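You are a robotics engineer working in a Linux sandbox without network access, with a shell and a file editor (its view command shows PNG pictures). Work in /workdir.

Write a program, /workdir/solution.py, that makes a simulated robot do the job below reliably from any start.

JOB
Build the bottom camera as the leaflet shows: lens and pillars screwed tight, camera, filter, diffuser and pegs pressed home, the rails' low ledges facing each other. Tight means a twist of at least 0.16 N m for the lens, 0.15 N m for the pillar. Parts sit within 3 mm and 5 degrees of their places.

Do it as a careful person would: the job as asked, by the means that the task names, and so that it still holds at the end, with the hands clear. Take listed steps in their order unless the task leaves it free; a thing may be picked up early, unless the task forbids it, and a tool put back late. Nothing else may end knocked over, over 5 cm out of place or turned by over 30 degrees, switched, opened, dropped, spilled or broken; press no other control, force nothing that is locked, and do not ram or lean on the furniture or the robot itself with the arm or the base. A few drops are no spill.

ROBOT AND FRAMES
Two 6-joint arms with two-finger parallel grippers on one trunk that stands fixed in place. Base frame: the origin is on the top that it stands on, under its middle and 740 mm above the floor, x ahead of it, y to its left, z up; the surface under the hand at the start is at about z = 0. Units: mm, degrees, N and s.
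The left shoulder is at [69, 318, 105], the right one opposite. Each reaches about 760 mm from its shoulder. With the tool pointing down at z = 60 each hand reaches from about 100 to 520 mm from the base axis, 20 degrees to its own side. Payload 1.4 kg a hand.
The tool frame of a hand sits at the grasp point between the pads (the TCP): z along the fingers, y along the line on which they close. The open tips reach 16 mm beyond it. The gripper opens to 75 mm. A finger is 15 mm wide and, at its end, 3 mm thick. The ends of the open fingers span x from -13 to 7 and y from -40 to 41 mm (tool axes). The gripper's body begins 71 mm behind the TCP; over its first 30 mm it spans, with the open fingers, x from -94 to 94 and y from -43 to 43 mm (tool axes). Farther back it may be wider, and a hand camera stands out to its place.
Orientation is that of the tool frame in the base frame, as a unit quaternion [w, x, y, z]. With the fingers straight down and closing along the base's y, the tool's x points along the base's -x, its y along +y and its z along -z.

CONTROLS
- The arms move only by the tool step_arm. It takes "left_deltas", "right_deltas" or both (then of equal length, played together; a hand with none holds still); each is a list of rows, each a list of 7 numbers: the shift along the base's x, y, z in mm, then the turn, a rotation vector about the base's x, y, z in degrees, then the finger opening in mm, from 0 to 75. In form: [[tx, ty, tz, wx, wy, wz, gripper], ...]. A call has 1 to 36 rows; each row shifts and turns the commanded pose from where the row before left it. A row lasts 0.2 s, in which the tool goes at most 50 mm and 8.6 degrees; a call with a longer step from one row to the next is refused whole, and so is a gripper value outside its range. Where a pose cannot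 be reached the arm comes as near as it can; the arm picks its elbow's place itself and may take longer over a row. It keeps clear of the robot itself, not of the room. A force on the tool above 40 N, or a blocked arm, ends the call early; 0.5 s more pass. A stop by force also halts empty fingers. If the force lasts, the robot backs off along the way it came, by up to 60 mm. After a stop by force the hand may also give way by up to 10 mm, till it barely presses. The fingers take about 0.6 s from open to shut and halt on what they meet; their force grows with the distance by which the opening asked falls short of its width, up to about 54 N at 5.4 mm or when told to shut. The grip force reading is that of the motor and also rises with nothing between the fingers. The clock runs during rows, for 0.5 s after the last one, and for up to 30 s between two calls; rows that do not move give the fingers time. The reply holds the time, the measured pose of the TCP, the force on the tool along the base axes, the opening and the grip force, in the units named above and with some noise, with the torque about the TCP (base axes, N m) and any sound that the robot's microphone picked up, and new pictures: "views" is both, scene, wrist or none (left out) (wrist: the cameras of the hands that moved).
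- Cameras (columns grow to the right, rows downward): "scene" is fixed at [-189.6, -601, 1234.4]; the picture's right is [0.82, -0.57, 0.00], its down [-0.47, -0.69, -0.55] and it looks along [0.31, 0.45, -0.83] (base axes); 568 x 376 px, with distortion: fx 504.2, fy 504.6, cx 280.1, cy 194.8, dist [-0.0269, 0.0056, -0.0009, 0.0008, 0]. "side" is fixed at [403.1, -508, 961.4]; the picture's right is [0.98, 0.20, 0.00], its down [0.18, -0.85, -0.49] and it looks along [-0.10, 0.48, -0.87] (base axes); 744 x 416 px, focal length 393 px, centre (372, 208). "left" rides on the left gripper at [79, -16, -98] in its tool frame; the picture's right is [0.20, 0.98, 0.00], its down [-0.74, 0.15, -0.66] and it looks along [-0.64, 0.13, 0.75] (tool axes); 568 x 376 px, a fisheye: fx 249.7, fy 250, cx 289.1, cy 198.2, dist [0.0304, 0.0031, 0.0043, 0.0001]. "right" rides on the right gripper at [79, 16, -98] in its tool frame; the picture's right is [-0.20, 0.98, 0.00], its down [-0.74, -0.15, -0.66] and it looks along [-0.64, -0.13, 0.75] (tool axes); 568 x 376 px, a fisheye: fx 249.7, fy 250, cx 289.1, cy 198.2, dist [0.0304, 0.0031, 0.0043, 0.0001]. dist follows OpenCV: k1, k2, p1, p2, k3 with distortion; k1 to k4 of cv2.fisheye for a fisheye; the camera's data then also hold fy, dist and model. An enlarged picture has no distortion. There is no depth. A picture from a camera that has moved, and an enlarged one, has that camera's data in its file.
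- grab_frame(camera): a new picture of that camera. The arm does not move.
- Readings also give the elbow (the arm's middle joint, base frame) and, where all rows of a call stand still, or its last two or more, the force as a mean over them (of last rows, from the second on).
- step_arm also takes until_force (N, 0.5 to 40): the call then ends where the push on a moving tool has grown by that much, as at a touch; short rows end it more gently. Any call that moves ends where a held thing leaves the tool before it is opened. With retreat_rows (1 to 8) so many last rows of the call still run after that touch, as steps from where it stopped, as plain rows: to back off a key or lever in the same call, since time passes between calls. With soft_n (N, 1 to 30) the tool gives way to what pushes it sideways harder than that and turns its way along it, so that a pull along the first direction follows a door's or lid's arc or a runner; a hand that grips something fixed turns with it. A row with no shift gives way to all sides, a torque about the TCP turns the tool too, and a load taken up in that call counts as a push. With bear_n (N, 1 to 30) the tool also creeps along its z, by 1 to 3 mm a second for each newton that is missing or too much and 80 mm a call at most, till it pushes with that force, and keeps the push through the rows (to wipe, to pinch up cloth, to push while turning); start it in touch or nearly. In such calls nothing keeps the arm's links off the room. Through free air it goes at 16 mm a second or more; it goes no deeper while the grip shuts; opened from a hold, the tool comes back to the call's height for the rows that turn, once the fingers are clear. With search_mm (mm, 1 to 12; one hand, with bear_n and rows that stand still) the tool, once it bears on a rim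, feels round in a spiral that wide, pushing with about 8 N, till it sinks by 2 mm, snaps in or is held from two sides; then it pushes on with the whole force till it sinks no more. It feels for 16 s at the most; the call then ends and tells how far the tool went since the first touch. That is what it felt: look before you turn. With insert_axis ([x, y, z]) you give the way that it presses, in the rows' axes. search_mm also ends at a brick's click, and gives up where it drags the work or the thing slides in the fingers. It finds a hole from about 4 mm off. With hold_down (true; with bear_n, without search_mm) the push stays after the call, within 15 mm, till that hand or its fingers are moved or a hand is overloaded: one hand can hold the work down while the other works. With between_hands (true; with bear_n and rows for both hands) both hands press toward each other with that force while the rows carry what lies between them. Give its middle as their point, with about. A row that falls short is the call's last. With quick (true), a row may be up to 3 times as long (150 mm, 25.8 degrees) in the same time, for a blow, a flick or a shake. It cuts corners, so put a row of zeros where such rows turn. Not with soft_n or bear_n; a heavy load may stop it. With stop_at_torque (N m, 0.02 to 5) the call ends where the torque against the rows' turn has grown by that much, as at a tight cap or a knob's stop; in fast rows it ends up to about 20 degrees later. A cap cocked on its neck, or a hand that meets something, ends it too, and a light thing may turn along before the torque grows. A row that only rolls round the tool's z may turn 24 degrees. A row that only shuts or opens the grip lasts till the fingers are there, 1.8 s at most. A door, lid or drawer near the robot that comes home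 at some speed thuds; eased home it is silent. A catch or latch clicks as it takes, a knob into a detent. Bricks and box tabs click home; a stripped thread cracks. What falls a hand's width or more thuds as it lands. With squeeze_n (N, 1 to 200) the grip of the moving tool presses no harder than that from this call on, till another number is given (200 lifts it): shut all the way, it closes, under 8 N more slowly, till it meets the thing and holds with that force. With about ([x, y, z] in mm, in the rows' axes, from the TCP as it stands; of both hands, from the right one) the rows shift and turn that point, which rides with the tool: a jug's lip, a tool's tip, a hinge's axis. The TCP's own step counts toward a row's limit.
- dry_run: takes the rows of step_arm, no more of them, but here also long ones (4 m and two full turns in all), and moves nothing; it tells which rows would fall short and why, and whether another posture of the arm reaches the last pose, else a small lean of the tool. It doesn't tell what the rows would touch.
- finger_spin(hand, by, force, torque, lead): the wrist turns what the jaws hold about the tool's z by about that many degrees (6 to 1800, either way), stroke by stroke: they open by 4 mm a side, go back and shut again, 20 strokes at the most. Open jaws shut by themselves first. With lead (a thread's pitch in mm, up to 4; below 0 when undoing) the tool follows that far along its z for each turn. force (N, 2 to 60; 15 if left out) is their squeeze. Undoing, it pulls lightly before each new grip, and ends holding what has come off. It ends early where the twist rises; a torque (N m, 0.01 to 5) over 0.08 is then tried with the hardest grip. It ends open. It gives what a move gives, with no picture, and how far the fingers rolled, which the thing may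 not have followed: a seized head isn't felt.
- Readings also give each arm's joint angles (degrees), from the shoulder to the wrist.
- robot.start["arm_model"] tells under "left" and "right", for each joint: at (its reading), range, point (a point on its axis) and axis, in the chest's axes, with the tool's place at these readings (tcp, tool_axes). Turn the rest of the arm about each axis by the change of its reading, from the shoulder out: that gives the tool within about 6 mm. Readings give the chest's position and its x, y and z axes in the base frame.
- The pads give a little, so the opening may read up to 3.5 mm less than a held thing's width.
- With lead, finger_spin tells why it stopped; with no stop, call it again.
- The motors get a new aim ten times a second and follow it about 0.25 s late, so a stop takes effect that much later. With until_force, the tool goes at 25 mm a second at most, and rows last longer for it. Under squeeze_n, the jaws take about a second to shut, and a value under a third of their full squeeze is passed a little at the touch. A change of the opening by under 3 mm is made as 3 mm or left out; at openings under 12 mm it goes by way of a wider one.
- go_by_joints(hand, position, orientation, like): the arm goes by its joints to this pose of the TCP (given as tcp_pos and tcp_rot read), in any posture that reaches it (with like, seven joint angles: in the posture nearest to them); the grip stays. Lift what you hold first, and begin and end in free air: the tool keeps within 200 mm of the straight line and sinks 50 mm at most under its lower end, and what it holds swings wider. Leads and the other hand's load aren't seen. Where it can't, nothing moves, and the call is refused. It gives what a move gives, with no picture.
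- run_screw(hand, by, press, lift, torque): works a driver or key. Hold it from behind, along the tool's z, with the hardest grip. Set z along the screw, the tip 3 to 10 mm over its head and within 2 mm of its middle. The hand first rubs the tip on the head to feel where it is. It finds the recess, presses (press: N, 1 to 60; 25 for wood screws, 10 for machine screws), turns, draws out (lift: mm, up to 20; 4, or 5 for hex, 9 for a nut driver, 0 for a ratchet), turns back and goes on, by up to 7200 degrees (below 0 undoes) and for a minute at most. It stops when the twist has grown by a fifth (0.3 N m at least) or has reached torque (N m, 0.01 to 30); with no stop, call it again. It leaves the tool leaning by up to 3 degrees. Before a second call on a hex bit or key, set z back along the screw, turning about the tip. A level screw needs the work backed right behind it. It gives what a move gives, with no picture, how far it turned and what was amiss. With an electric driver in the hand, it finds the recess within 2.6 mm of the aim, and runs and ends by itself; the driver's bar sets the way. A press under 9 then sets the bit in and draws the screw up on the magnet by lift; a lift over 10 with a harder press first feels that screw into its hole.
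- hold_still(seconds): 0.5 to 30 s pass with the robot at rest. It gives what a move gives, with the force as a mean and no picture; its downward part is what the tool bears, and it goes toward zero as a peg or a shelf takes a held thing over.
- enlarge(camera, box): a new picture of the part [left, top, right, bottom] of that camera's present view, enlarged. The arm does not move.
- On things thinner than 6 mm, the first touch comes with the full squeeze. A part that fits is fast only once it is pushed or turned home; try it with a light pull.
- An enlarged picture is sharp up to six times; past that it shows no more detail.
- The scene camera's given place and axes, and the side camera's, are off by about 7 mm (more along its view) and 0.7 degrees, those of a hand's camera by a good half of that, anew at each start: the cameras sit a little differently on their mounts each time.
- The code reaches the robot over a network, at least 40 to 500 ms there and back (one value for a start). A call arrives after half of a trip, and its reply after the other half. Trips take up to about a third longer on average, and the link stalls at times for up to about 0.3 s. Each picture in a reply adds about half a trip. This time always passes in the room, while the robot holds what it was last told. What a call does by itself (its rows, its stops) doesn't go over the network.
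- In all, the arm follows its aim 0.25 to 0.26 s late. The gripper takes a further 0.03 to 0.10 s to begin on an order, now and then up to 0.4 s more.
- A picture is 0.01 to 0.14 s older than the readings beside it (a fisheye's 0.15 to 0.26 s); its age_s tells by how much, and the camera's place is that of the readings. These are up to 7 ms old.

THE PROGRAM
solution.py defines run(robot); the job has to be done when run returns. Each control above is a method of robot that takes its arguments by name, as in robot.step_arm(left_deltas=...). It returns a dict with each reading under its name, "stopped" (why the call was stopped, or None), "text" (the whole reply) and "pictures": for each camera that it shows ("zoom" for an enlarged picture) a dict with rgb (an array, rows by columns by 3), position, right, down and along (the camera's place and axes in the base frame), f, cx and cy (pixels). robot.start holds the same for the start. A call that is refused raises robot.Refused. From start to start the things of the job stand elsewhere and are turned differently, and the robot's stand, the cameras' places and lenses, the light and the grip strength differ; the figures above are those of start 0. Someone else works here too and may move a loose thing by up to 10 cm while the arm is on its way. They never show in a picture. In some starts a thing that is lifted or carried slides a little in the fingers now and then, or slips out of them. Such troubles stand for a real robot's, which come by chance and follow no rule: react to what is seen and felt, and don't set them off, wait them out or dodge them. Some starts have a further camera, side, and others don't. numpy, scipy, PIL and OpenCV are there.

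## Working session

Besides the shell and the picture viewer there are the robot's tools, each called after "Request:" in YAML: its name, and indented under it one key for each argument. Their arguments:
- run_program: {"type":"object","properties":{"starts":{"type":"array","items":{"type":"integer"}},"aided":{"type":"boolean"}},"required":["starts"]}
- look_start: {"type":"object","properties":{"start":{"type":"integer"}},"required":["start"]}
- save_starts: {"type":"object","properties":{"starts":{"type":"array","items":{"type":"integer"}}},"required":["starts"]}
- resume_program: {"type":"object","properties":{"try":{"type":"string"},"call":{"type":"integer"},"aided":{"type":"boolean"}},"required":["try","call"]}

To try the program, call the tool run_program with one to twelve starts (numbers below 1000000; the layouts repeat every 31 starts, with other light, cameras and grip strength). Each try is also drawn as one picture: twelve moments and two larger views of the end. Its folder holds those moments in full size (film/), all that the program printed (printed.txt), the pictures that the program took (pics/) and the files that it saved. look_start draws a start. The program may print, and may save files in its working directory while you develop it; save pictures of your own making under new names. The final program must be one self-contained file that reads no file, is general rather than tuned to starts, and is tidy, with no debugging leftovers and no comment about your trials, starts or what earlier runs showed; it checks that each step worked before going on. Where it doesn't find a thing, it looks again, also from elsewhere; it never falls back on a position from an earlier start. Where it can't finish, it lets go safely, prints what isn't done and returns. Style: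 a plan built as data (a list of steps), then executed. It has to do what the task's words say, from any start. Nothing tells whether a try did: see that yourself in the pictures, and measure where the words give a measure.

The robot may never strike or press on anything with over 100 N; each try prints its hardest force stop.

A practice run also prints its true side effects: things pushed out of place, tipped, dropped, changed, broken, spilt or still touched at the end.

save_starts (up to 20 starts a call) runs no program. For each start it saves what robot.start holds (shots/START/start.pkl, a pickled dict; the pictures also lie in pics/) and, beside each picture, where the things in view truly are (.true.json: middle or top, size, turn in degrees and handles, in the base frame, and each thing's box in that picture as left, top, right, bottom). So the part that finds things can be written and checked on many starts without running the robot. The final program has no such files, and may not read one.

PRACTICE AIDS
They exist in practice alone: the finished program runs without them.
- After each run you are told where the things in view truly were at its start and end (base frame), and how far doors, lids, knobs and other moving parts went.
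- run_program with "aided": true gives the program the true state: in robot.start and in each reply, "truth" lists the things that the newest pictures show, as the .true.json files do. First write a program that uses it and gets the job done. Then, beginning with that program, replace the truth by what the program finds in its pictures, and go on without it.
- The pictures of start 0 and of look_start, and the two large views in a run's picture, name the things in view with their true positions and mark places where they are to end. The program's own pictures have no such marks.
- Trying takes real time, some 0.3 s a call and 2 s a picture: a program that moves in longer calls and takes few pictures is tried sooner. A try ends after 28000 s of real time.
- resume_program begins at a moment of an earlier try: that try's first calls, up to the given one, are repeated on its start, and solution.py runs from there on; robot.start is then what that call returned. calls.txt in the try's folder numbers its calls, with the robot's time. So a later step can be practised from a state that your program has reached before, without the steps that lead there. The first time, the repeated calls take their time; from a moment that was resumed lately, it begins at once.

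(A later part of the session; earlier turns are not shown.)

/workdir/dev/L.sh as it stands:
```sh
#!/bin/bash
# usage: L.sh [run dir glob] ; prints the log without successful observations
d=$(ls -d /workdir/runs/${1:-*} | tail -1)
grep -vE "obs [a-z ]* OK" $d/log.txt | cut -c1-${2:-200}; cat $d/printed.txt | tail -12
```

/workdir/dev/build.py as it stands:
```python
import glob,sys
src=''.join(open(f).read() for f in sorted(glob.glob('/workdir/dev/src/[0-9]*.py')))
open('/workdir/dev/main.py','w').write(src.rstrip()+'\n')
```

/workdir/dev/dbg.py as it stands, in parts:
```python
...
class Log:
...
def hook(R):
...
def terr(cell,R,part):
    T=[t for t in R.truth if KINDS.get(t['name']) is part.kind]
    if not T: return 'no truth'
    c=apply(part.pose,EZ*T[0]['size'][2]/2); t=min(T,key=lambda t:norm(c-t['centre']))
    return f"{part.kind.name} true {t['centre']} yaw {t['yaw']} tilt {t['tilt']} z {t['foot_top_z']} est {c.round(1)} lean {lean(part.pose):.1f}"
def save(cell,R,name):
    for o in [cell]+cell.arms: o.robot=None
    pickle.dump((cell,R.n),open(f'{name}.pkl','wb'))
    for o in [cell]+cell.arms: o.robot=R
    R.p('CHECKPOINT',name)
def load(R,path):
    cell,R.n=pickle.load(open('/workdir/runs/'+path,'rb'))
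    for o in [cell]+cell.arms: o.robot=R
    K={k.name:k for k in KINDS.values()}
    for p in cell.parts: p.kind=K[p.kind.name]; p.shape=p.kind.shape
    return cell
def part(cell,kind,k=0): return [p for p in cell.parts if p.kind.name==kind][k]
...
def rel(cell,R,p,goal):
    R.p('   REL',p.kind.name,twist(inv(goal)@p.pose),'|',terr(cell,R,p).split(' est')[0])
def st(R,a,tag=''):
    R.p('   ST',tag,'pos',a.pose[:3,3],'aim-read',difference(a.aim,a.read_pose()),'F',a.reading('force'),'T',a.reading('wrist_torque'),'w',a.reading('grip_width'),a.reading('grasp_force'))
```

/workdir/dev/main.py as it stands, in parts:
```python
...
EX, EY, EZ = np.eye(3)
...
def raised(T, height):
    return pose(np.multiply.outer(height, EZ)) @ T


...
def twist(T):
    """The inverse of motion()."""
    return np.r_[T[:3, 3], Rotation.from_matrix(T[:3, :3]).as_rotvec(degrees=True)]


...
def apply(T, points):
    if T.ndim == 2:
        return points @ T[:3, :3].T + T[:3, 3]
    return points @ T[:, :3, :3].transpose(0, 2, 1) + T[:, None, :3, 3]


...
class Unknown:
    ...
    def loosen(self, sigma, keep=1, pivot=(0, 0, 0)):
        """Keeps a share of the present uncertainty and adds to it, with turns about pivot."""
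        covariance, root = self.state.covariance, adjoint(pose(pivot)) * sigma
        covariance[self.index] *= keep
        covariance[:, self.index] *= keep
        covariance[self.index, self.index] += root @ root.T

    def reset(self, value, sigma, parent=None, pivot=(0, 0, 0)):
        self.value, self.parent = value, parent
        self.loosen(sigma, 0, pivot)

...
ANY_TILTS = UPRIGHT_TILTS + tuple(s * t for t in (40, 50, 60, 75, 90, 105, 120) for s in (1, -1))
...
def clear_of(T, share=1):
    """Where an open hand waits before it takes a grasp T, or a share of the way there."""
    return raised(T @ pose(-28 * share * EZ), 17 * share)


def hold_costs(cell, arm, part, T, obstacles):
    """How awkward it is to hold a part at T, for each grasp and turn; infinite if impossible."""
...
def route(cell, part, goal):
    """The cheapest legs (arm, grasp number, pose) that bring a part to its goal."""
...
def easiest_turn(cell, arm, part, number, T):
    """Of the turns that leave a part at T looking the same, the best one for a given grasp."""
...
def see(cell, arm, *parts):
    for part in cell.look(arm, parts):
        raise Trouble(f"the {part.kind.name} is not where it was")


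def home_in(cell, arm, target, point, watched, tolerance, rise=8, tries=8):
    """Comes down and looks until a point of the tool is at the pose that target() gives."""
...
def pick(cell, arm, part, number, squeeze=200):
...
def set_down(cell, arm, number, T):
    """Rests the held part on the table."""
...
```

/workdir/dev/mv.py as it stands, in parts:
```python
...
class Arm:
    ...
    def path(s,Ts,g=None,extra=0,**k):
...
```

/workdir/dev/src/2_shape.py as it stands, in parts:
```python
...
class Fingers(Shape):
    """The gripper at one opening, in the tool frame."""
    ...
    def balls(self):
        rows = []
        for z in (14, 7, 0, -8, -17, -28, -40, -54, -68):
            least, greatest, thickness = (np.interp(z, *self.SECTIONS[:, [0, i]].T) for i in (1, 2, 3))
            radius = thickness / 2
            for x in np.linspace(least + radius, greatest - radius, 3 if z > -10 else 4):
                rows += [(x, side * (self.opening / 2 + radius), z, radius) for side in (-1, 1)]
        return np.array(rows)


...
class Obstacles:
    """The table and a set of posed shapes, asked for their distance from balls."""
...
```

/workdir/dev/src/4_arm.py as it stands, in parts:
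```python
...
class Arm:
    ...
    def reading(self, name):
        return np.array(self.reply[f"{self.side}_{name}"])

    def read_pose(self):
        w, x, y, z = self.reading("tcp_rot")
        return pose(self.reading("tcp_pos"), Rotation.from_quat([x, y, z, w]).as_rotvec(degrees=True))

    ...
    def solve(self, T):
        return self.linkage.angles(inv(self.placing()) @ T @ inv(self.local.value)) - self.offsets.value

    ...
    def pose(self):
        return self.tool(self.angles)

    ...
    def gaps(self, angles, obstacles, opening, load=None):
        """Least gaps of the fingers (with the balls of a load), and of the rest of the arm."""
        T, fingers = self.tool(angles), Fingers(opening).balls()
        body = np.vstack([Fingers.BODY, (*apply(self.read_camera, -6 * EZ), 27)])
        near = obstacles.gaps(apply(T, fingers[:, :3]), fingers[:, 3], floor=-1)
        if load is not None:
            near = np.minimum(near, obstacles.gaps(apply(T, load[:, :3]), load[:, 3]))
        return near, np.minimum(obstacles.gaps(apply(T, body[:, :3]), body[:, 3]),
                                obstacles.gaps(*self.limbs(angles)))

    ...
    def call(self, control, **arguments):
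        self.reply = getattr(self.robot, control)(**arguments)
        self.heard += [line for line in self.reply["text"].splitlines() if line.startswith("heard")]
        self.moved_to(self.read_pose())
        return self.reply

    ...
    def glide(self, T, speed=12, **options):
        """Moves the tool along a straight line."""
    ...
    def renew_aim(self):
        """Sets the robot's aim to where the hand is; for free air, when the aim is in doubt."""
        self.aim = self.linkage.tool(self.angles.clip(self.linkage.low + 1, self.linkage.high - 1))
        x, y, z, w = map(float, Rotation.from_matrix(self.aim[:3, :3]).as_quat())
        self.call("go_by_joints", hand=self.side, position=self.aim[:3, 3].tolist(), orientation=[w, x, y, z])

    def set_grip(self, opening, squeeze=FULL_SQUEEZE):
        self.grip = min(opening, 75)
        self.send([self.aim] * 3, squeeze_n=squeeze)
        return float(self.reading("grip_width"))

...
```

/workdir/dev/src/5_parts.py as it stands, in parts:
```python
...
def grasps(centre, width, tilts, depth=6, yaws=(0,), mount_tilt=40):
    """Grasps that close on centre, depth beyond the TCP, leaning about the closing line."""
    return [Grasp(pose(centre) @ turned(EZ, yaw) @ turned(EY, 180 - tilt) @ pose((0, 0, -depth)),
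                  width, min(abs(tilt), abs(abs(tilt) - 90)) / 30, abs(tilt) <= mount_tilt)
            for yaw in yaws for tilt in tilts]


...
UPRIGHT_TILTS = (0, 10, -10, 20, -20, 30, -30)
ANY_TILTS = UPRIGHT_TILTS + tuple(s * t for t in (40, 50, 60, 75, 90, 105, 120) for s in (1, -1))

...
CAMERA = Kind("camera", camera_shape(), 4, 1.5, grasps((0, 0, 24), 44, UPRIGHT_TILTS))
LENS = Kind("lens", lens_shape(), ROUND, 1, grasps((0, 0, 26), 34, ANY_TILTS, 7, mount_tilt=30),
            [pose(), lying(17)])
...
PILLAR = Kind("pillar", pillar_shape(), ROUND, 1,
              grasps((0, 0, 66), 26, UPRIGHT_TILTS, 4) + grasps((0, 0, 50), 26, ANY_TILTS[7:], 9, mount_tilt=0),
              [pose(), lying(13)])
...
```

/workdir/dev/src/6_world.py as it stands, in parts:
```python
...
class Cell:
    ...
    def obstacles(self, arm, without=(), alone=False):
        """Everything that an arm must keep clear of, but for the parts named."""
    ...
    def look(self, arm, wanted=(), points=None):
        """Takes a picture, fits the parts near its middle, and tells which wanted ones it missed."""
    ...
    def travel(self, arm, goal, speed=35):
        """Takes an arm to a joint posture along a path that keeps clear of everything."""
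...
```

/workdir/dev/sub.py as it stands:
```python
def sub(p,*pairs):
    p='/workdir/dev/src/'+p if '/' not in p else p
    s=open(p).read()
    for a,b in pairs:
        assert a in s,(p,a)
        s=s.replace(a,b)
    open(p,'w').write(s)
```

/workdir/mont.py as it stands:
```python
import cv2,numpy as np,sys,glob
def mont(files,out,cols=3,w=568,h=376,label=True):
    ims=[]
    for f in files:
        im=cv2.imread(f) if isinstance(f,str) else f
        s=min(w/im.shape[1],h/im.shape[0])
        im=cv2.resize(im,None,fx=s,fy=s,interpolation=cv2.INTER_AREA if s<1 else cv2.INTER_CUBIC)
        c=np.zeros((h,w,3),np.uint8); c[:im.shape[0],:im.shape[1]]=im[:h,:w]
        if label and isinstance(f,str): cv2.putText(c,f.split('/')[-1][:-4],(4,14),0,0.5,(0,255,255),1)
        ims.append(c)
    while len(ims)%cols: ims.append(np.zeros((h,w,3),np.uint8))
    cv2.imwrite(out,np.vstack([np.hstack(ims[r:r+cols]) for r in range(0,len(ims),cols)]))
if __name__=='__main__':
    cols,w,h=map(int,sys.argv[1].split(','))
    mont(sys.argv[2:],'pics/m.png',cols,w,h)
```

```bash
cd /workdir; dev/L.sh '' 420 | grep -v "camera true"
```

```text
[196 341]    TEXT finger_spin fingers rolled: 0.0 | strokes: 0 | stopped: the jaws are shut, and hold nothing
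[196 341]    ST  pos [314.75 128.86  76.48] aim-read [ 0.75  1.87  7.19 -0.39  0.12 -0.3 ] F [-0.3  0.8  0.1] T [-0.03  0.03  0.07] w 0.0 41.8
[196 341] [-32.62  76.06 -86.03  13.58   2.26  -3.58]
[197 341]      obs lens BAD q0.19 n94 s2 [ 0.1   0.75  0.17 -0.51  0.07  0.  ] 0.32s
[197 341]      obs base BAD q0.50 n95 s1 [ 0.12 -0.05 -0.05  0.04 -0.15 -0.21] 0.02s
[197 341]    REL lens [ -0.3   -3.88 -12.15   0.48   1.5   59.8 ] | lens true [223.0, 572.0, 17.0] yaw 33.0 tilt 90 z [-2.0, 36.0]
[198 344]    TEXT finger_spin fingers rolled: 0.0 | strokes: 0 | stopped: the jaws are shut, and hold nothing
[198 344]    ST  pos [314.31 128.81  76.32] aim-read [ 0.75  1.97  7.19 -0.39  0.12 -0.3 ] F [0.2 0.  0.6] T [-0.01  0.03  0.05] w 0.0 41.7
[198 344] [-32.63  76.05 -86.02  13.57   2.26  -3.6 ]
[199 344]      obs lens BAD q0.20 n93 s6 [ 0.9   0.66 -1.33 -0.93  0.52  0.03] 0.24s
[199 344]      obs base BAD q0.54 n95 s1 [ 0.04 -0.01 -0.09  0.05 -0.12 -0.22] 0.03s
[199 344]    REL lens [ -0.29  -3.88 -12.15   0.46   1.51  59.82] | lens true [223.0, 572.0, 17.0] yaw 33.0 tilt 90 z [-2.0, 36.0]
[200 347]    TEXT finger_spin fingers rolled: 0.0 | strokes: 0 | stopped: the jaws are shut, and hold nothing
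[200 347]    ST  pos [314.1  128.66  76.33] aim-read [ 0.85  2.07  7.19 -0.39  0.12 -0.3 ] F [ 0.9  0.  -0.9] T [-0.04  0.03  0.05] w 0.0 41.7
[200 347] [-32.66  76.05 -86.03  13.57   2.26  -3.62]
[201 347]      obs lens BAD q0.25 n92 s5 [ 1.26  0.61 -1.81 -0.62  0.4   0.02] 0.23s
[201 347]      obs base BAD q0.49 n93 s0 [ 0.12 -0.02 -0.11  0.04 -0.15 -0.15] 0.03s
[201 347]    REL lens [ -0.29  -3.88 -12.14   0.45   1.51  59.84] | lens true [223.0, 572.0, 17.0] yaw 33.0 tilt 90 z [-2.0, 36.0]
[202 350]    TEXT finger_spin fingers rolled: 0.0 | strokes: 0 | stopped: the jaws are shut, and hold nothing
[202 350]    ST  pos [314.02 128.71  76.31] aim-read [ 0.85  2.07  7.19 -0.39  0.12 -0.3 ] F [ 0.5  0.1 -0.1] T [-0.06  0.03  0.01] w 0.0 41.3
[202 350] [-32.66  76.05 -86.03  13.57   2.26  -3.62]
[203 350]      obs lens BAD q0.28 n92 s5 [ 1.38  0.58 -2.22 -0.79  0.5   0.03] 0.15s
[203 350]      obs base BAD q0.56 n94 s1 [ 0.23  0.03 -0.07  0.16 -0.   -0.25] 0.02s
[203 350]    REL lens [ -0.29  -3.89 -12.13   0.45   1.51  59.84] | lens true [223.0, 572.0, 17.0] yaw 33.0 tilt 90 z [-2.0, 36.0]
[204 352]    TEXT finger_spin fingers rolled: 0.0 | strokes: 0 | stopped: the jaws are shut, and hold nothing
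[204 352]    ST  pos [314.   128.68  76.33] aim-read [ 0.85  2.07  7.19 -0.39  0.12 -0.3 ] F [ 0.8  0.3 -0.9] T [-0.04  0.02  0.04] w 0.0 41.6
[204 352] [-32.66  76.05 -86.03  13.57   2.26  -3.62]
[205 352]      obs lens BAD q0.28 n92 s6 [ 1.57  0.72 -2.29 -0.64  0.48  0.02] 0.21s
[205 352]      obs base BAD q0.51 n94 s0 [ 0.06  0.04 -0.07  0.11 -0.11 -0.17] 0.02s
[205 352]    REL lens [ -0.29  -3.89 -12.13   0.43   1.52  59.87] | lens true [223.0, 572.0, 17.0] yaw 33.0 tilt 90 z [-2.0, 36.0]
[206 355]    TEXT finger_spin fingers rolled: 0.0 | strokes: 0 | stopped: the jaws are shut, and hold nothing
[206 355]    ST  pos [313.95 128.59  76.34] aim-read [ 0.85  2.07  7.19 -0.39  0.12 -0.3 ] F [-0.4  0.2  0.2] T [-0.06  0.02  0.04] w 0.0 41.5
[206 355] [-32.66  76.05 -86.03  13.57   2.26  -3.62]
[207 355]      obs lens BAD q0.30 n92 s6 [ 1.78  0.58 -2.52 -0.64  0.39  0.02] 0.19s
[207 355]      obs base BAD q0.56 n94 s1 [ 0.22  0.03 -0.03  0.08 -0.11 -0.11] 0.03s
[207 355]    REL lens [ -0.3   -3.89 -12.12   0.42   1.51  59.87] | lens true [223.0, 572.0, 17.0] yaw 33.0 tilt 90 z [-2.0, 36.0]
[208 358]    TEXT finger_spin fingers rolled: 0.0 | strokes: 0 | stopped: the jaws are shut, and hold nothing
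[208 358]    ST  pos [313.88 128.45  76.41] aim-read [ 0.85  2.17  7.09 -0.4   0.13 -0.16] F [ 0.2  0.1 -0.7] T [-0.05 -0.01  0.02] w 0.0 41.7
[208 358] [-32.69  76.05 -86.    13.55   2.26  -3.51]
[209 358]      obs lens BAD q0.30 n91 s6 [ 1.66  0.4  -3.95 -0.8   0.67  0.03] 0.19s
[209 358]      obs base BAD q0.47 n93 s1 [ 0.06  0.02 -0.11  0.15 -0.03 -0.18] 0.03s
[209 358]    REL lens [ -0.3   -3.89 -12.11   0.42   1.52  59.87] | lens true [223.0, 572.0, 17.0] yaw 33.0 tilt 90 z [-2.0, 36.0]
[210 361]    TEXT finger_spin fingers rolled: 0.0 | strokes: 0 | stopped: the jaws are shut, and hold nothing
[210 361]    ST  pos [313.96 128.51  76.4 ] aim-read [ 0.75  2.17  7.09 -0.4   0.13 -0.16] F [-0.6  0.  -0.7] T [0.01 0.02 0.03] w 0.0 41.1
[210 361] [-32.68  76.03 -85.98  13.55   2.26  -3.5 ]
[211 361]      obs lens BAD q0.33 n92 s5 [ 1.69  0.5  -2.69 -0.78  0.48  0.03] 0.21s
[211 361]      obs base BAD q0.57 n94 s1 [ 0.17  0.03 -0.1   0.18  0.1  -0.24] 0.04s
[211 361]    REL lens [ -0.3   -3.89 -12.1    0.42   1.52  59.87] | lens true [223.0, 572.0, 17.0] yaw 33.0 tilt 90 z [-2.0, 36.0]
```

```bash
cd /workdir; cat > dev/t4.py <<'E'
import sys; sys.path.insert(0,'/workdir/dev')
from dbg import *
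class X: n=0
cell=load(X,'014_start0/c3.pkl'); base,cam,lens=part(cell,'base'),part(cell,'camera'),part(cell,'lens'); cam.reset(pose((0,0,14)),[.3]*6,base)
a=cell.arms[0]; print(ANY_TILTS)
for p in (lens,part(cell,'pillar',0),part(cell,'pillar',1),part(cell,'pillar',2),part(cell,'pillar',3)):
    O=cell.obstacles(a,[p],True); print(p.kind.name,p.middle,p.pose[:3,2],hold_costs(cell,a,p,p.pose,O).min(1).round(1))
for p in (lens,part(cell,'pillar',0)):
  O=cell.obstacles(a,[p],True)
  for r in (250,330,420): print('stand',r,hold_costs(cell,a,p,pose((43+r*.1,300+r,0)) ,Obstacles([(pose((0,0,-900)),p.shape)])).min(1).round(1))
  for yaw in (0,45,90,135,180): print('lie',yaw,hold_costs(cell,a,p,pose((380,300,0),(0,0,yaw))@p.kind.rests[1] ,Obstacles([(pose((0,0,-900)),p.shape)])).min(1).round(1))
E
python dev/t4.py | sed 's/inf/ - /g'; sed -n 66,100p runs/019_start0/texts.txt | grep -v enlarge | head -0;  grep -E "^(149|151|153|155|157|158) " runs/019_start0/texts.txt | cut -c1-250; python mont.py 3,500,500 runs/019_start0/ov/0156.jpg runs/019_start0/ov/0163.jpg runs/019_start0/ov/0190.jpg
```

```text
(0, 10, -10, 20, -20, 30, -30, 40, -40, 50, -50, 60, -60, 75, -75, 90, -90, 105, -105, 120, -120)
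lens [226. 567.  17.] [-0.54  0.84  0.  ] [ -   -   -   -   -   -   -   -   -   -   -  5.   -  1.3 2.3 0.  0.1 0.6 0.6 1.4 1.5]
pillar [264.53 375.15  12.91] [-0.94  0.34 -0.  ] [ -   -   -   -   -   -   -   -   -  4.6 2.2 6.6 1.4  -  0.5  -  0.   -  1.1  -   - ]
pillar [360.   366.32  13.19] [-0.16  0.99  0.  ] [ -   -   -   -   -   -   -   -   -  4.5 4.1 1.7 1.9 0.6 0.6 0.  0.  0.6 0.6 1.6 1.4]
pillar [ 73. 484.  13.] [-0.68 -0.73  0.  ] [ -   -   -   -   -   -   -   -   -   -   -  5.4 2.3  -  0.5  -  0.   -  0.9  -  3. ]
pillar [440.87 600.44  13.03] [-0.91  0.41  0.  ] [ -   -   -   -   -   -   -   -   -   -   -  5.8  -  5.6 4.2  -   -   -   -   -   - ]
stand 250 [0.  0.3 0.4 0.7 0.8 1.  1.3 1.4 2.  3.3  -   -   -   -   -   -   -   -   -   -   - ]
stand 330 [0.  0.3 0.4 0.7 0.8 1.  1.4 1.4 2.1 2.9  -   -   -   -   -   -   -   -   -   -   - ]
stand 420 [0.6 0.3 0.4 0.7 0.8 1.  1.4 1.3 2.1 2.9  -   -   -   -   -   -   -   -   -   -   - ]
lie 0 [ -   -   -   -   -   -   -   -   -   -   -   -   -   -   -  0.4  -  0.5  -  1.   - ]
lie 45 [ -   -   -   -   -   -   -   -   -   -   -   -   -  4.7  -  0.   -  0.6  -  1.3  - ]
lie 90 [ -   -   -   -   -   -   -   -   -  4.2 3.7 2.  2.1 0.6 0.6 0.  0.  0.6 0.6 1.5 1.4]
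lie 135 [ -   -   -   -   -   -   -   -   -  4.3 1.9 3.3 1.3  -  0.6  -  0.   -  2.1  -   - ]
lie 180 [ -   -   -   -   -   -   -   -   -   -  1.3  -  1.   -  0.5  -  0.   -   -   -   - ]
stand 250 [0.7 0.3 0.6 0.7 0.9 1.  1.4 1.4 2.  1.4 2.4 3.6 3.6  -   -   -   -   -   -   -   - ]
stand 330 [0.8 0.3 0.4 0.7 0.8 1.  1.4 1.4 2.1 1.4 2.5 2.4 3.6  -   -   -   -   -   -   -   - ]
stand 420 [ -  1.2 1.3 0.7 0.9 1.  1.4 1.3 2.1 1.4 2.5 2.3 3.7  -   -   -   -   -   -   -   - ]
lie 0 [ -   -   -   -   -   -   -   -   -   -   -   -   -   -   -  0.9  -  0.5  -  1.2  - ]
lie 45 [ -   -   -   -   -   -   -   -   -   -   -   -   -  5.6  -  0.3  -  0.6  -  1.4  - ]
lie 90 [ -   -   -   -   -   -   -   -   -   -   -  2.5 2.7 0.6 0.6 0.  0.  0.6 0.6 1.7 1.4]
lie 135 [ -   -   -   -   -   -   -   -   -  4.  2.2 2.4 1.5 5.8 0.6  -  0.   -  1.6  -  6.8]
lie 180 [ -   -   -   -   -   -   -   -   -   -  1.6  -  1.2  -  0.5  -  0.   -  2.4  -   - ]
149 step_arm {'right_deltas': (8, [-0.6, 5.6, -13.2, 0.5, -0.8, 0.2])} [] ('r', [4.1, 11.2, 0.0, 135.5, 58.2, 56.3, 49.8], [-3.2, -1.1, 3.2], [-0.22, -0.26, -0.21], 46.7)
151 step_arm {'right_deltas': (6, [0.5, 1.5, -2.5, 0.3, -0.4, 0.6])} [] ('r', [4.4, 11.2, 0.0, 135.6, 58.0, 55.6, 49.5], [-3.4, -0.7, 5.4], [-0.28, -0.41, -0.27], 46.7)
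153 step_arm {'right_deltas': (6, [-0.0, -0.0, -2.1, -0.2, -0.1, 0.3])} [] ('r', [4.4, 11.3, 0.0, 135.4, 58.5, 55.7, 49.3], [-3.6, -1.7, 5.4], [-0.37, -0.5, -0.35], 46.7)
155 step_arm {'right_deltas': (7, [-0.4, 0.2, -1.7, -0.2, 0.1, 0.2])} [] ('r', [4.6, 11.5, 0.0, 135.2, 58.6, 56.2, 49.8], [-3.9, -3.1, 8.6], [-0.51, -0.75, -0.52], 46.5)
157 step_arm {'right_deltas': (3, [0.0, 0.0, 0.0, -0.0, -0.0, 0.0]), 'squeeze_n': 200} [] ('r', [4.6, 11.9, 0.0, 135.0, 58.0, 55.8, 49.4], [-3.0, -1.6, 8.6], [-0.52, -0.73, -0.34], 32.7)
158 step_arm {'right_deltas': (6, [0.8, 1.3, 33.9, 1.0, -0.4, -0.3])} [] ('r', [4.6, 8.6, 0.0, 133.2, 63.1, 55.7, 48.9], [0.8, -0.5, -3.0], [-0.02, -0.05, 0.0], 32.7)
```

View /workdir/pics/m.png

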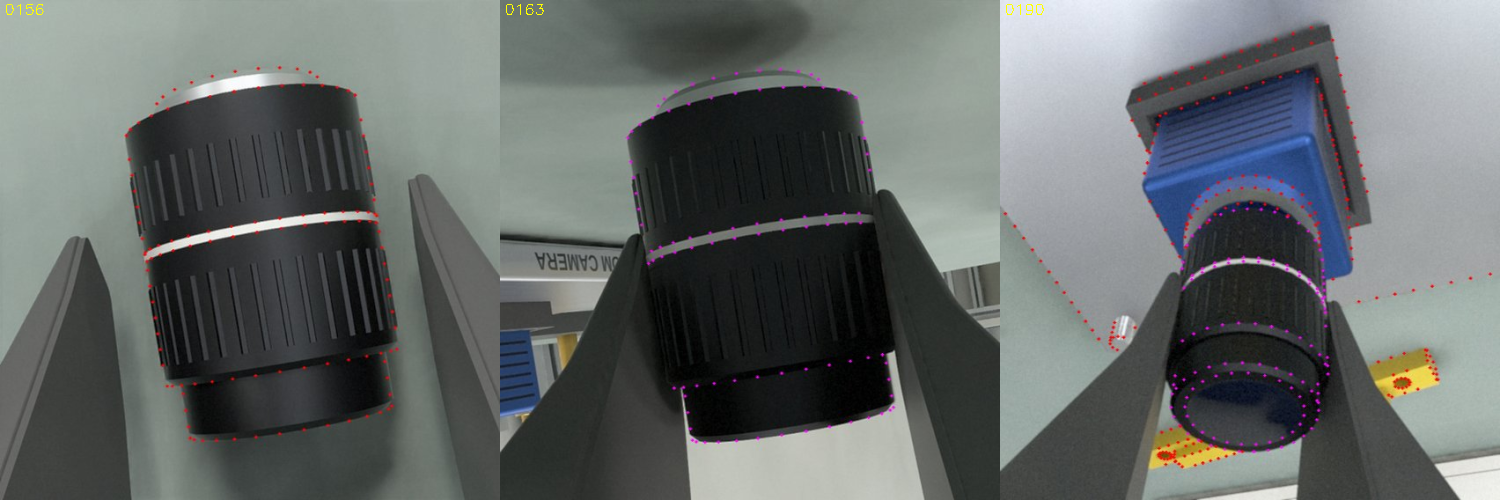

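```bash
cd /workdir; python - <<'E'
import sys; sys.path.insert(0,'dev')
from sub import sub
sub('2_shape.py',('''                rows += [(x, side * (self.opening / 2 + radius), z, radius) for side in (-1, 1)]
        return np.array(rows)
''','''                rows.append((x, radius, z, radius))
        rows = np.array(rows + [(x, y, -56, 4) for x in (-93, 11) for y in (4, 26)]) + (0, self.opening / 2, 0, 0)
        return np.vstack([rows, rows * (1, -1, 1, 1)])
'''))
sub('4_arm.py',("        body = np.vstack([Fingers.BODY, (*apply(self.read_camera, -6 * EZ), 27)])\n","        camera = apply(self.camera_place.value, np.array([(-8, 0, -11), (8, 0, -11)]))\n        body = np.vstack([Fingers.BODY, np.c_[camera, (18, 18)]])\n"))
sub('5_parts.py',("(40, 50, 60, 75, 90, 105, 120)","(40, 48, 55, 62, 75, 90, 105, 120)"),
("grasps((0, 0, 26), 34, ANY_TILTS, 7, mount_tilt=30)","grasps((0, 0, 29), 34, ANY_TILTS, 7, mount_tilt=30)"),
("grasps((0, 0, 50), 26,","grasps((0, 0, 54), 26,"))
E
python dev/build.py; python dev/t4.py | sed 's/inf/-/g; s/  */ /g' | head -14
cat >> dev/dbg.py <<'E'
def bring(cell,R,p,goal):
    t=time.process_time(); legs=route(cell,p,goal()); R.p('ROUTE',[(a.side,n,twist(T).round()) for a,n,T in legs],round(route.cost,1),round(time.process_time()-t,1))
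    for a,n,T in legs[:-1]:
        pick(cell,a,p,n); R.p(terr(cell,R,p), twist(p.value@p.kind.grasps[n].tool))
        set_down(cell,a,n,T); R.p(terr(cell,R,p))
    a,n,_=legs[-1]
    pick(cell,a,p,n); R.p(terr(cell,R,p), twist(p.value@p.kind.grasps[n].tool))
    turn=easiest_turn(cell,a,p,n,goal()); return a,n,turn,lambda h: raised(goal()@turn,h)@inv(p.value)
E
cat > solution.py <<'E'
import sys; sys.path.insert(0,'/workdir/dev')
from dbg import *
def run(robot):
    R=Log(robot); hook(R); cell=load(R,'014_start0/c3.pkl')
    for a in cell.arms: a.lead=np.zeros(6); a.heard=[]
    base,cam,lens=part(cell,'base'),part(cell,'camera'),part(cell,'lens')
    cam.reset(pose((0,0,14)),[.3]*6,base)
    def spin(a,p,on,goal,by):
        a.glide(a.pose,3,push=2); p.reset(inv(on.pose)@p.pose,[.3,.3,2,.5,.5,.5],on); a.held=None
        for k in range(8):
            a.call('finger_spin',hand=a.side,by=by,force=15,torque=0.25,lead=1.5); st(R,a); R.p(a.angles)
            p.loosen([.3,.3,1,.3,.3,.3]); cell.look(a,[p,on]); rel(cell,R,p,goal()); R.p(terr(cell,R,base))
            if a.reply['stopped']: break
        a.aim=a.read_pose(); a.grip=float(a.reading('grip_width')); a.set_grip(50); a.glide(clear_of(a.pose)); a.renew_aim(); st(R,a)
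    goal=lambda: cam.pose@pose((0,0,41))
    a,n,turn,G=bring(cell,R,lens,goal)
    cell.travel(a,a.solve(G(25))); see(cell,a,lens,cam)
    home_in(cell,a,lambda:G(8),lens.value[:3,3],[lens,cam],.7); rel(cell,R,lens,goal()@turn)
    a.glide(G(2),3,push=4); cell.look(a,[lens,cam]); rel(cell,R,lens,goal()@turn)
    spin(a,lens,cam,goal,180)
    save(cell,R,'c5')
    pil=part(cell,'pillar',1)
    goal=lambda: base.pose@pose((-72,-54,14))
    a,n,turn,G=bring(cell,R,pil,goal)
    cell.travel(a,a.solve(G(30))); see(cell,a,pil,base)
    home_in(cell,a,lambda:G(16),pil.value[:3,3],[pil,base],.7); rel(cell,R,pil,goal()@turn)
    a.glide(G(8),3,push=2); cell.look(a,[pil,base]); rel(cell,R,pil,goal()@turn)
    a.glide(G(6),3,push=4); cell.look(a,[pil,base]); rel(cell,R,pil,goal()@turn)
    spin(a,pil,base,goal,180)
    save(cell,R,'c6')
E
```

```text
(0, 10, -10, 20, -20, 30, -30, 40, -40, 48, -48, 55, -55, 62, -62, 75, -75, 90, -90, 105, -105, 120, -120)
lens [226. 567. 17.] [-0.54 0.84 0. ] [- - - - - - - - - - - - - 4.6 - 1.3 2.4 0. 0.2 0.6 0.6 1.4 1.5]
pillar [264.53 375.15 12.91] [-0.94 0.34 -0. ] [- - - - - - - - - - 2.9 2.9 1.8 3.2 1.3 - 0.5 - 0. - 1.1 - -]
pillar [360. 366.32 13.19] [-0.16 0.99 0. ] [- - - - - - - - - - - 2.6 2.9 1.5 1.7 0.6 0.6 0. 0. 0.6 0.6 1.6 1.4]
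pillar [ 73. 484. 13.] [-0.68 -0.73 0. ] [- - - - - - - - - - - - 3. 5.2 2.2 - 1. - 0. - 0.9 - 3. ]
pillar [440.87 600.44 13.03] [-0.91 0.41 0. ] [- - - - - - - - - - 3.7 - - 5.7 - 5.5 4.2 - - - - - -]
stand 250 [0. 0.3 0.4 0.7 0.8 1. 1.3 1.4 2. 1.7 - - - - - - - - - - - - -]
stand 330 [0. 0.3 0.4 0.7 0.8 1. 1.4 1.4 2.1 1.4 - - - - - - - - - - - - -]
stand 420 [0.7 0.3 0.4 0.7 0.8 1. 1.4 1.3 2.1 1.4 - - - - - - - - - - - - -]
lie 0 [- - - - - - - - - - - - - - - - - 0.4 - 0.5 - 1. -]
lie 45 [- - - - - - - - - - - - - - - 4.8 - 0.1 - 0.6 - 1.3 -]
lie 90 [- - - - - - - - - - - 2.8 2.9 1.8 1.9 0.6 0.6 0. 0. 0.6 0.6 1.5 1.4]
lie 135 [- - - - - - - - 3.8 - 2. 3.3 1.6 3.2 1.2 - 0.6 - 0. - 2.1 - -]
lie 180 [- - - - - - - - 2.9 - 1.4 - 1.2 - 0.9 - 0.5 - 0. - - - -]
```

Request:
resume_program:
  try: "014_start0"
  call: 116
  aided: true

```text
start 0: the program crashed; ended at 291 s after 57 calls; force stops 0; side effects: bc lens is still touched; picture: runs/021_start0/film.png
truly, at the start (base frame, mm): camera base middle [321.0, 129.0, 13.0], turned -90.0 degrees; carrier plate middle [341.0, -121.0, 22.0], turned -67.0 degrees; ring light middle [210.0, -368.0, 14.0], turned 118.0 degrees; board rail middle [193.0, 178.0, 8.0], turned -90.0 degrees; board rail middle [459.0, 91.0, 8.0], turned -78.0 degrees; camera middle [274.0, 295.0, 23.0], turned 29.0 degrees; lens middle [226.0, 567.0, 17.0], turned 123.0 degrees; lens filter middle [264.0, 483.0, 6.0], turned 12.0 degrees; pillar middle [265.0, 375.0, 13.0], turned 160.0 degrees; pillar middle [360.0, 367.0, 13.0], turned 99.0 degrees; pillar middle [73.0, 484.0, 13.0], turned -133.0 degrees; pillar middle [442.0, 599.0, 13.0], turned 156.0 degrees; diffuser ring middle [559.0, -111.0, 8.0],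 turned -87.0 degrees; brass peg middle [447.0, 499.0, 40.0], turned -82.0 degrees; brass peg middle [454.0, 450.0, 40.0], turned -82.0 degrees; brass peg middle [461.0, 400.0, 40.0], turned -82.0 degrees
truly, at the end (base frame, mm): camera base middle [321.0, 129.0, 13.0], turned -90.0 degrees; carrier plate middle [341.0, -121.0, 22.0], turned -67.0 degrees; ring light middle [210.0, -368.0, 14.0], turned 118.0 degrees; board rail middle [193.0, 178.0, 8.0], turned -90.0 degrees; board rail middle [459.0, 91.0, 8.0], turned -78.0 degrees; camera middle [321.0, 129.0, 37.0], turned 1.0 degrees; lens middle [321.0, 130.0, 84.0], turned -112.0 degrees; lens filter middle [264.0, 483.0, 6.0], turned 12.0 degrees; pillar middle [265.0, 375.0, 13.0], turned 160.0 degrees; pillar middle [360.0, 367.0, 13.0], turned 99.0 degrees; pillar middle [73.0, 484.0, 13.0], turned -133.0 degrees; pillar middle [442.0, 599.0, 13.0], turned 156.0 degrees; diffuser ring middle [559.0, -111.0, 8.0], turned -87.0 degrees; brass peg middle [447.0, 499.0, 40.0], turned -82.0 degrees; brass peg middle [454.0, 450.0, 40.0], turned -82.0 degrees; brass peg middle [461.0, 400.0, 40.0], turned -82.0 degrees
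Traceback (most recent call last):
  File "solution.py", line 18, in run
    home_in(cell,a,lambda:G(8),lens.value[:3,3],[lens,cam],.7); rel(cell,R,lens,goal()@turn)
    ~~~~~~~^^^^^^^^^^^^^^^^^^^^^^^^^^^^^^^^^^^^^^^^^^^^^^^^^^^
  File "/workdir/dev/main.py", line 1148, in home_in
    see(cell, arm, *watched)
    ~~~^^^^^^^^^^^^^^^^^^^^^
  File "/workdir/dev/main.py", line 1141, in see
    raise Trouble(f"the {part.kind.name} is not where it was")
main.Trouble: the lens is not where it was
```

```bash
cd /workdir; dev/L.sh '' 330 | grep -vE "BAD|miss"
```

```text
[116 183] ROUTE [('left', 18, array([216., -30.,  17., -93.,  50.,  93.])), ('left', 8, array([ 157.,  428.,    0.,   -0.,   -0., -154.])), ('left', 1, array([320., 129.,  55.,   0.,  -0., -90.]))] 16.3 3.6
[128 206] lens true [224.0, 565.0, 40.0] yaw 67.0 tilt 90 z [23.0, 57.0] est [224.3 566.   40.6] lean 90.7 [-0.19  0.27 -0.36  0.03 -0.77  0.42]
[139 229] lens true [201.0, -8.0, 17.0] yaw -146.0 tilt 90 z [-2.0, 36.0] est [201.6  -8.1  17. ] lean 90.0
[149 244] lens true [201.0, -9.0, 42.0] yaw -148.0 tilt 90 z [23.0, 60.0] est [202.5 -10.1  41.6] lean 88.7 [-0.71 -0.03  0.48  0.29  1.4   0.24]
[157 261] lens true [160.0, 426.0, 24.0] yaw -71.0 tilt 0 z [0.0, 48.0] est [158.5 428.9  24. ] lean 0.1
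[169 282] lens true [159.0, 425.0, 50.0] yaw -71.0 tilt 0 z [26.0, 75.0] est [158.  426.7  50.6] lean 0.9 [ 0.08  0.1  -0.41  0.29 -0.58 -0.05]
  File "<frozen runpy>", line 88, in _run_code
  File "solution.py", line 18, in run
    home_in(cell,a,lambda:G(8),lens.value[:3,3],[lens,cam],.7); rel(cell,R,lens,goal()@turn)
    ~~~~~~~^^^^^^^^^^^^^^^^^^^^^^^^^^^^^^^^^^^^^^^^^^^^^^^^^^^
  File "/workdir/dev/main.py", line 1148, in home_in
    see(cell, arm, *watched)
    ~~~^^^^^^^^^^^^^^^^^^^^^
  File "/workdir/dev/main.py", line 1141, in see
    raise Trouble(f"the {part.kind.name} is not where it was")
main.Trouble: the lens is not where it was
```

```bash
cd /workdir; ls; ls dev dev/src; wc -l dev/src/*.py dev/*.py; cat solution.py
```

```text
__pycache__
dev
lay.py
mont.py
pics
runs
shots
solution.py
start0
dev:
L.sh
__pycache__
build.py
cal2.py
cal3.py
cal4.py
cal5.py
cal6.py
calan.py
dbg.py
ex.py
fing.py
fing2.py
geo.py
kin.py
main.py
mv.py
plot.py
shp.py
src
sub.py
t1.py
t2.py
t3.py
t4.py
vis.py

dev/src:
1_geo.py
2_shape.py
3_vision.py
4_arm.py
5_parts.py
6_world.py
7_route.py
8_hand.py
    91 dev/src/1_geo.py
   300 dev/src/2_shape.py
   196 dev/src/3_vision.py
   232 dev/src/4_arm.py
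    72 dev/src/5_parts.py
   159 dev/src/6_world.py
    67 dev/src/7_route.py
    89 dev/src/8_hand.py
     3 dev/build.py
    32 dev/cal2.py
    38 dev/cal3.py
    21 dev/cal4.py
    22 dev/cal5.py
    35 dev/cal6.py
    16 dev/calan.py
    75 dev/dbg.py
    35 dev/ex.py
    15 dev/fing.py
    45 dev/fing2.py
    56 dev/geo.py
    45 dev/kin.py
  1204 dev/main.py
    47 dev/mv.py
    15 dev/plot.py
   113 dev/shp.py
     7 dev/sub.py
     8 dev/t1.py
    12 dev/t2.py
    11 dev/t3.py
    11 dev/t4.py
   158 dev/vis.py
  3230 total
import sys; sys.path.insert(0,'/workdir/dev')
from dbg import *
def run(robot):
    R=Log(robot); hook(R); cell=load(R,'014_start0/c3.pkl')
    for a in cell.arms: a.lead=np.zeros(6); a.heard=[]
    base,cam,lens=part(cell,'base'),part(cell,'camera'),part(cell,'lens')
    cam.reset(pose((0,0,14)),[.3]*6,base)
    def spin(a,p,on,goal,by):
        a.glide(a.pose,3,push=2); p.reset(inv(on.pose)@p.pose,[.3,.3,2,.5,.5,.5],on); a.held=None
        for k in range(8):
            a.call('finger_spin',hand=a.side,by=by,force=15,torque=0.25,lead=1.5); st(R,a); R.p(a.angles)
            p.loosen([.3,.3,1,.3,.3,.3]); cell.look(a,[p,on]); rel(cell,R,p,goal()); R.p(terr(cell,R,base))
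            if a.reply['stopped']: break
        a.aim=a.read_pose(); a.grip=float(a.reading('grip_width')); a.set_grip(50); a.glide(clear_of(a.pose)); a.renew_aim(); st(R,a)
    goal=lambda: cam.pose@pose((0,0,41))
    a,n,turn,G=bring(cell,R,lens,goal)
    cell.travel(a,a.solve(G(25))); see(cell,a,lens,cam)
    home_in(cell,a,lambda:G(8),lens.value[:3,3],[lens,cam],.7); rel(cell,R,lens,goal()@turn)
    a.glide(G(2),3,push=4); cell.look(a,[lens,cam]); rel(cell,R,lens,goal()@turn)
    spin(a,lens,cam,goal,180)
    save(cell,R,'c5')
    pil=part(cell,'pillar',1)
    goal=lambda: base.pose@pose((-72,-54,14))
    a,n,turn,G=bring(cell,R,pil,goal)
    cell.travel(a,a.solve(G(30))); see(cell,a,pil,base)
    home_in(cell,a,lambda:G(16),pil.value[:3,3],[pil,base],.7); rel(cell,R,pil,goal()@turn)
    a.glide(G(8),3,push=2); cell.look(a,[pil,base]); rel(cell,R,pil,goal()@turn)
    a.glide(G(6),3,push=4); cell.look(a,[pil,base]); rel(cell,R,pil,goal()@turn)
    spin(a,pil,base,goal,180)
    save(cell,R,'c6')
```

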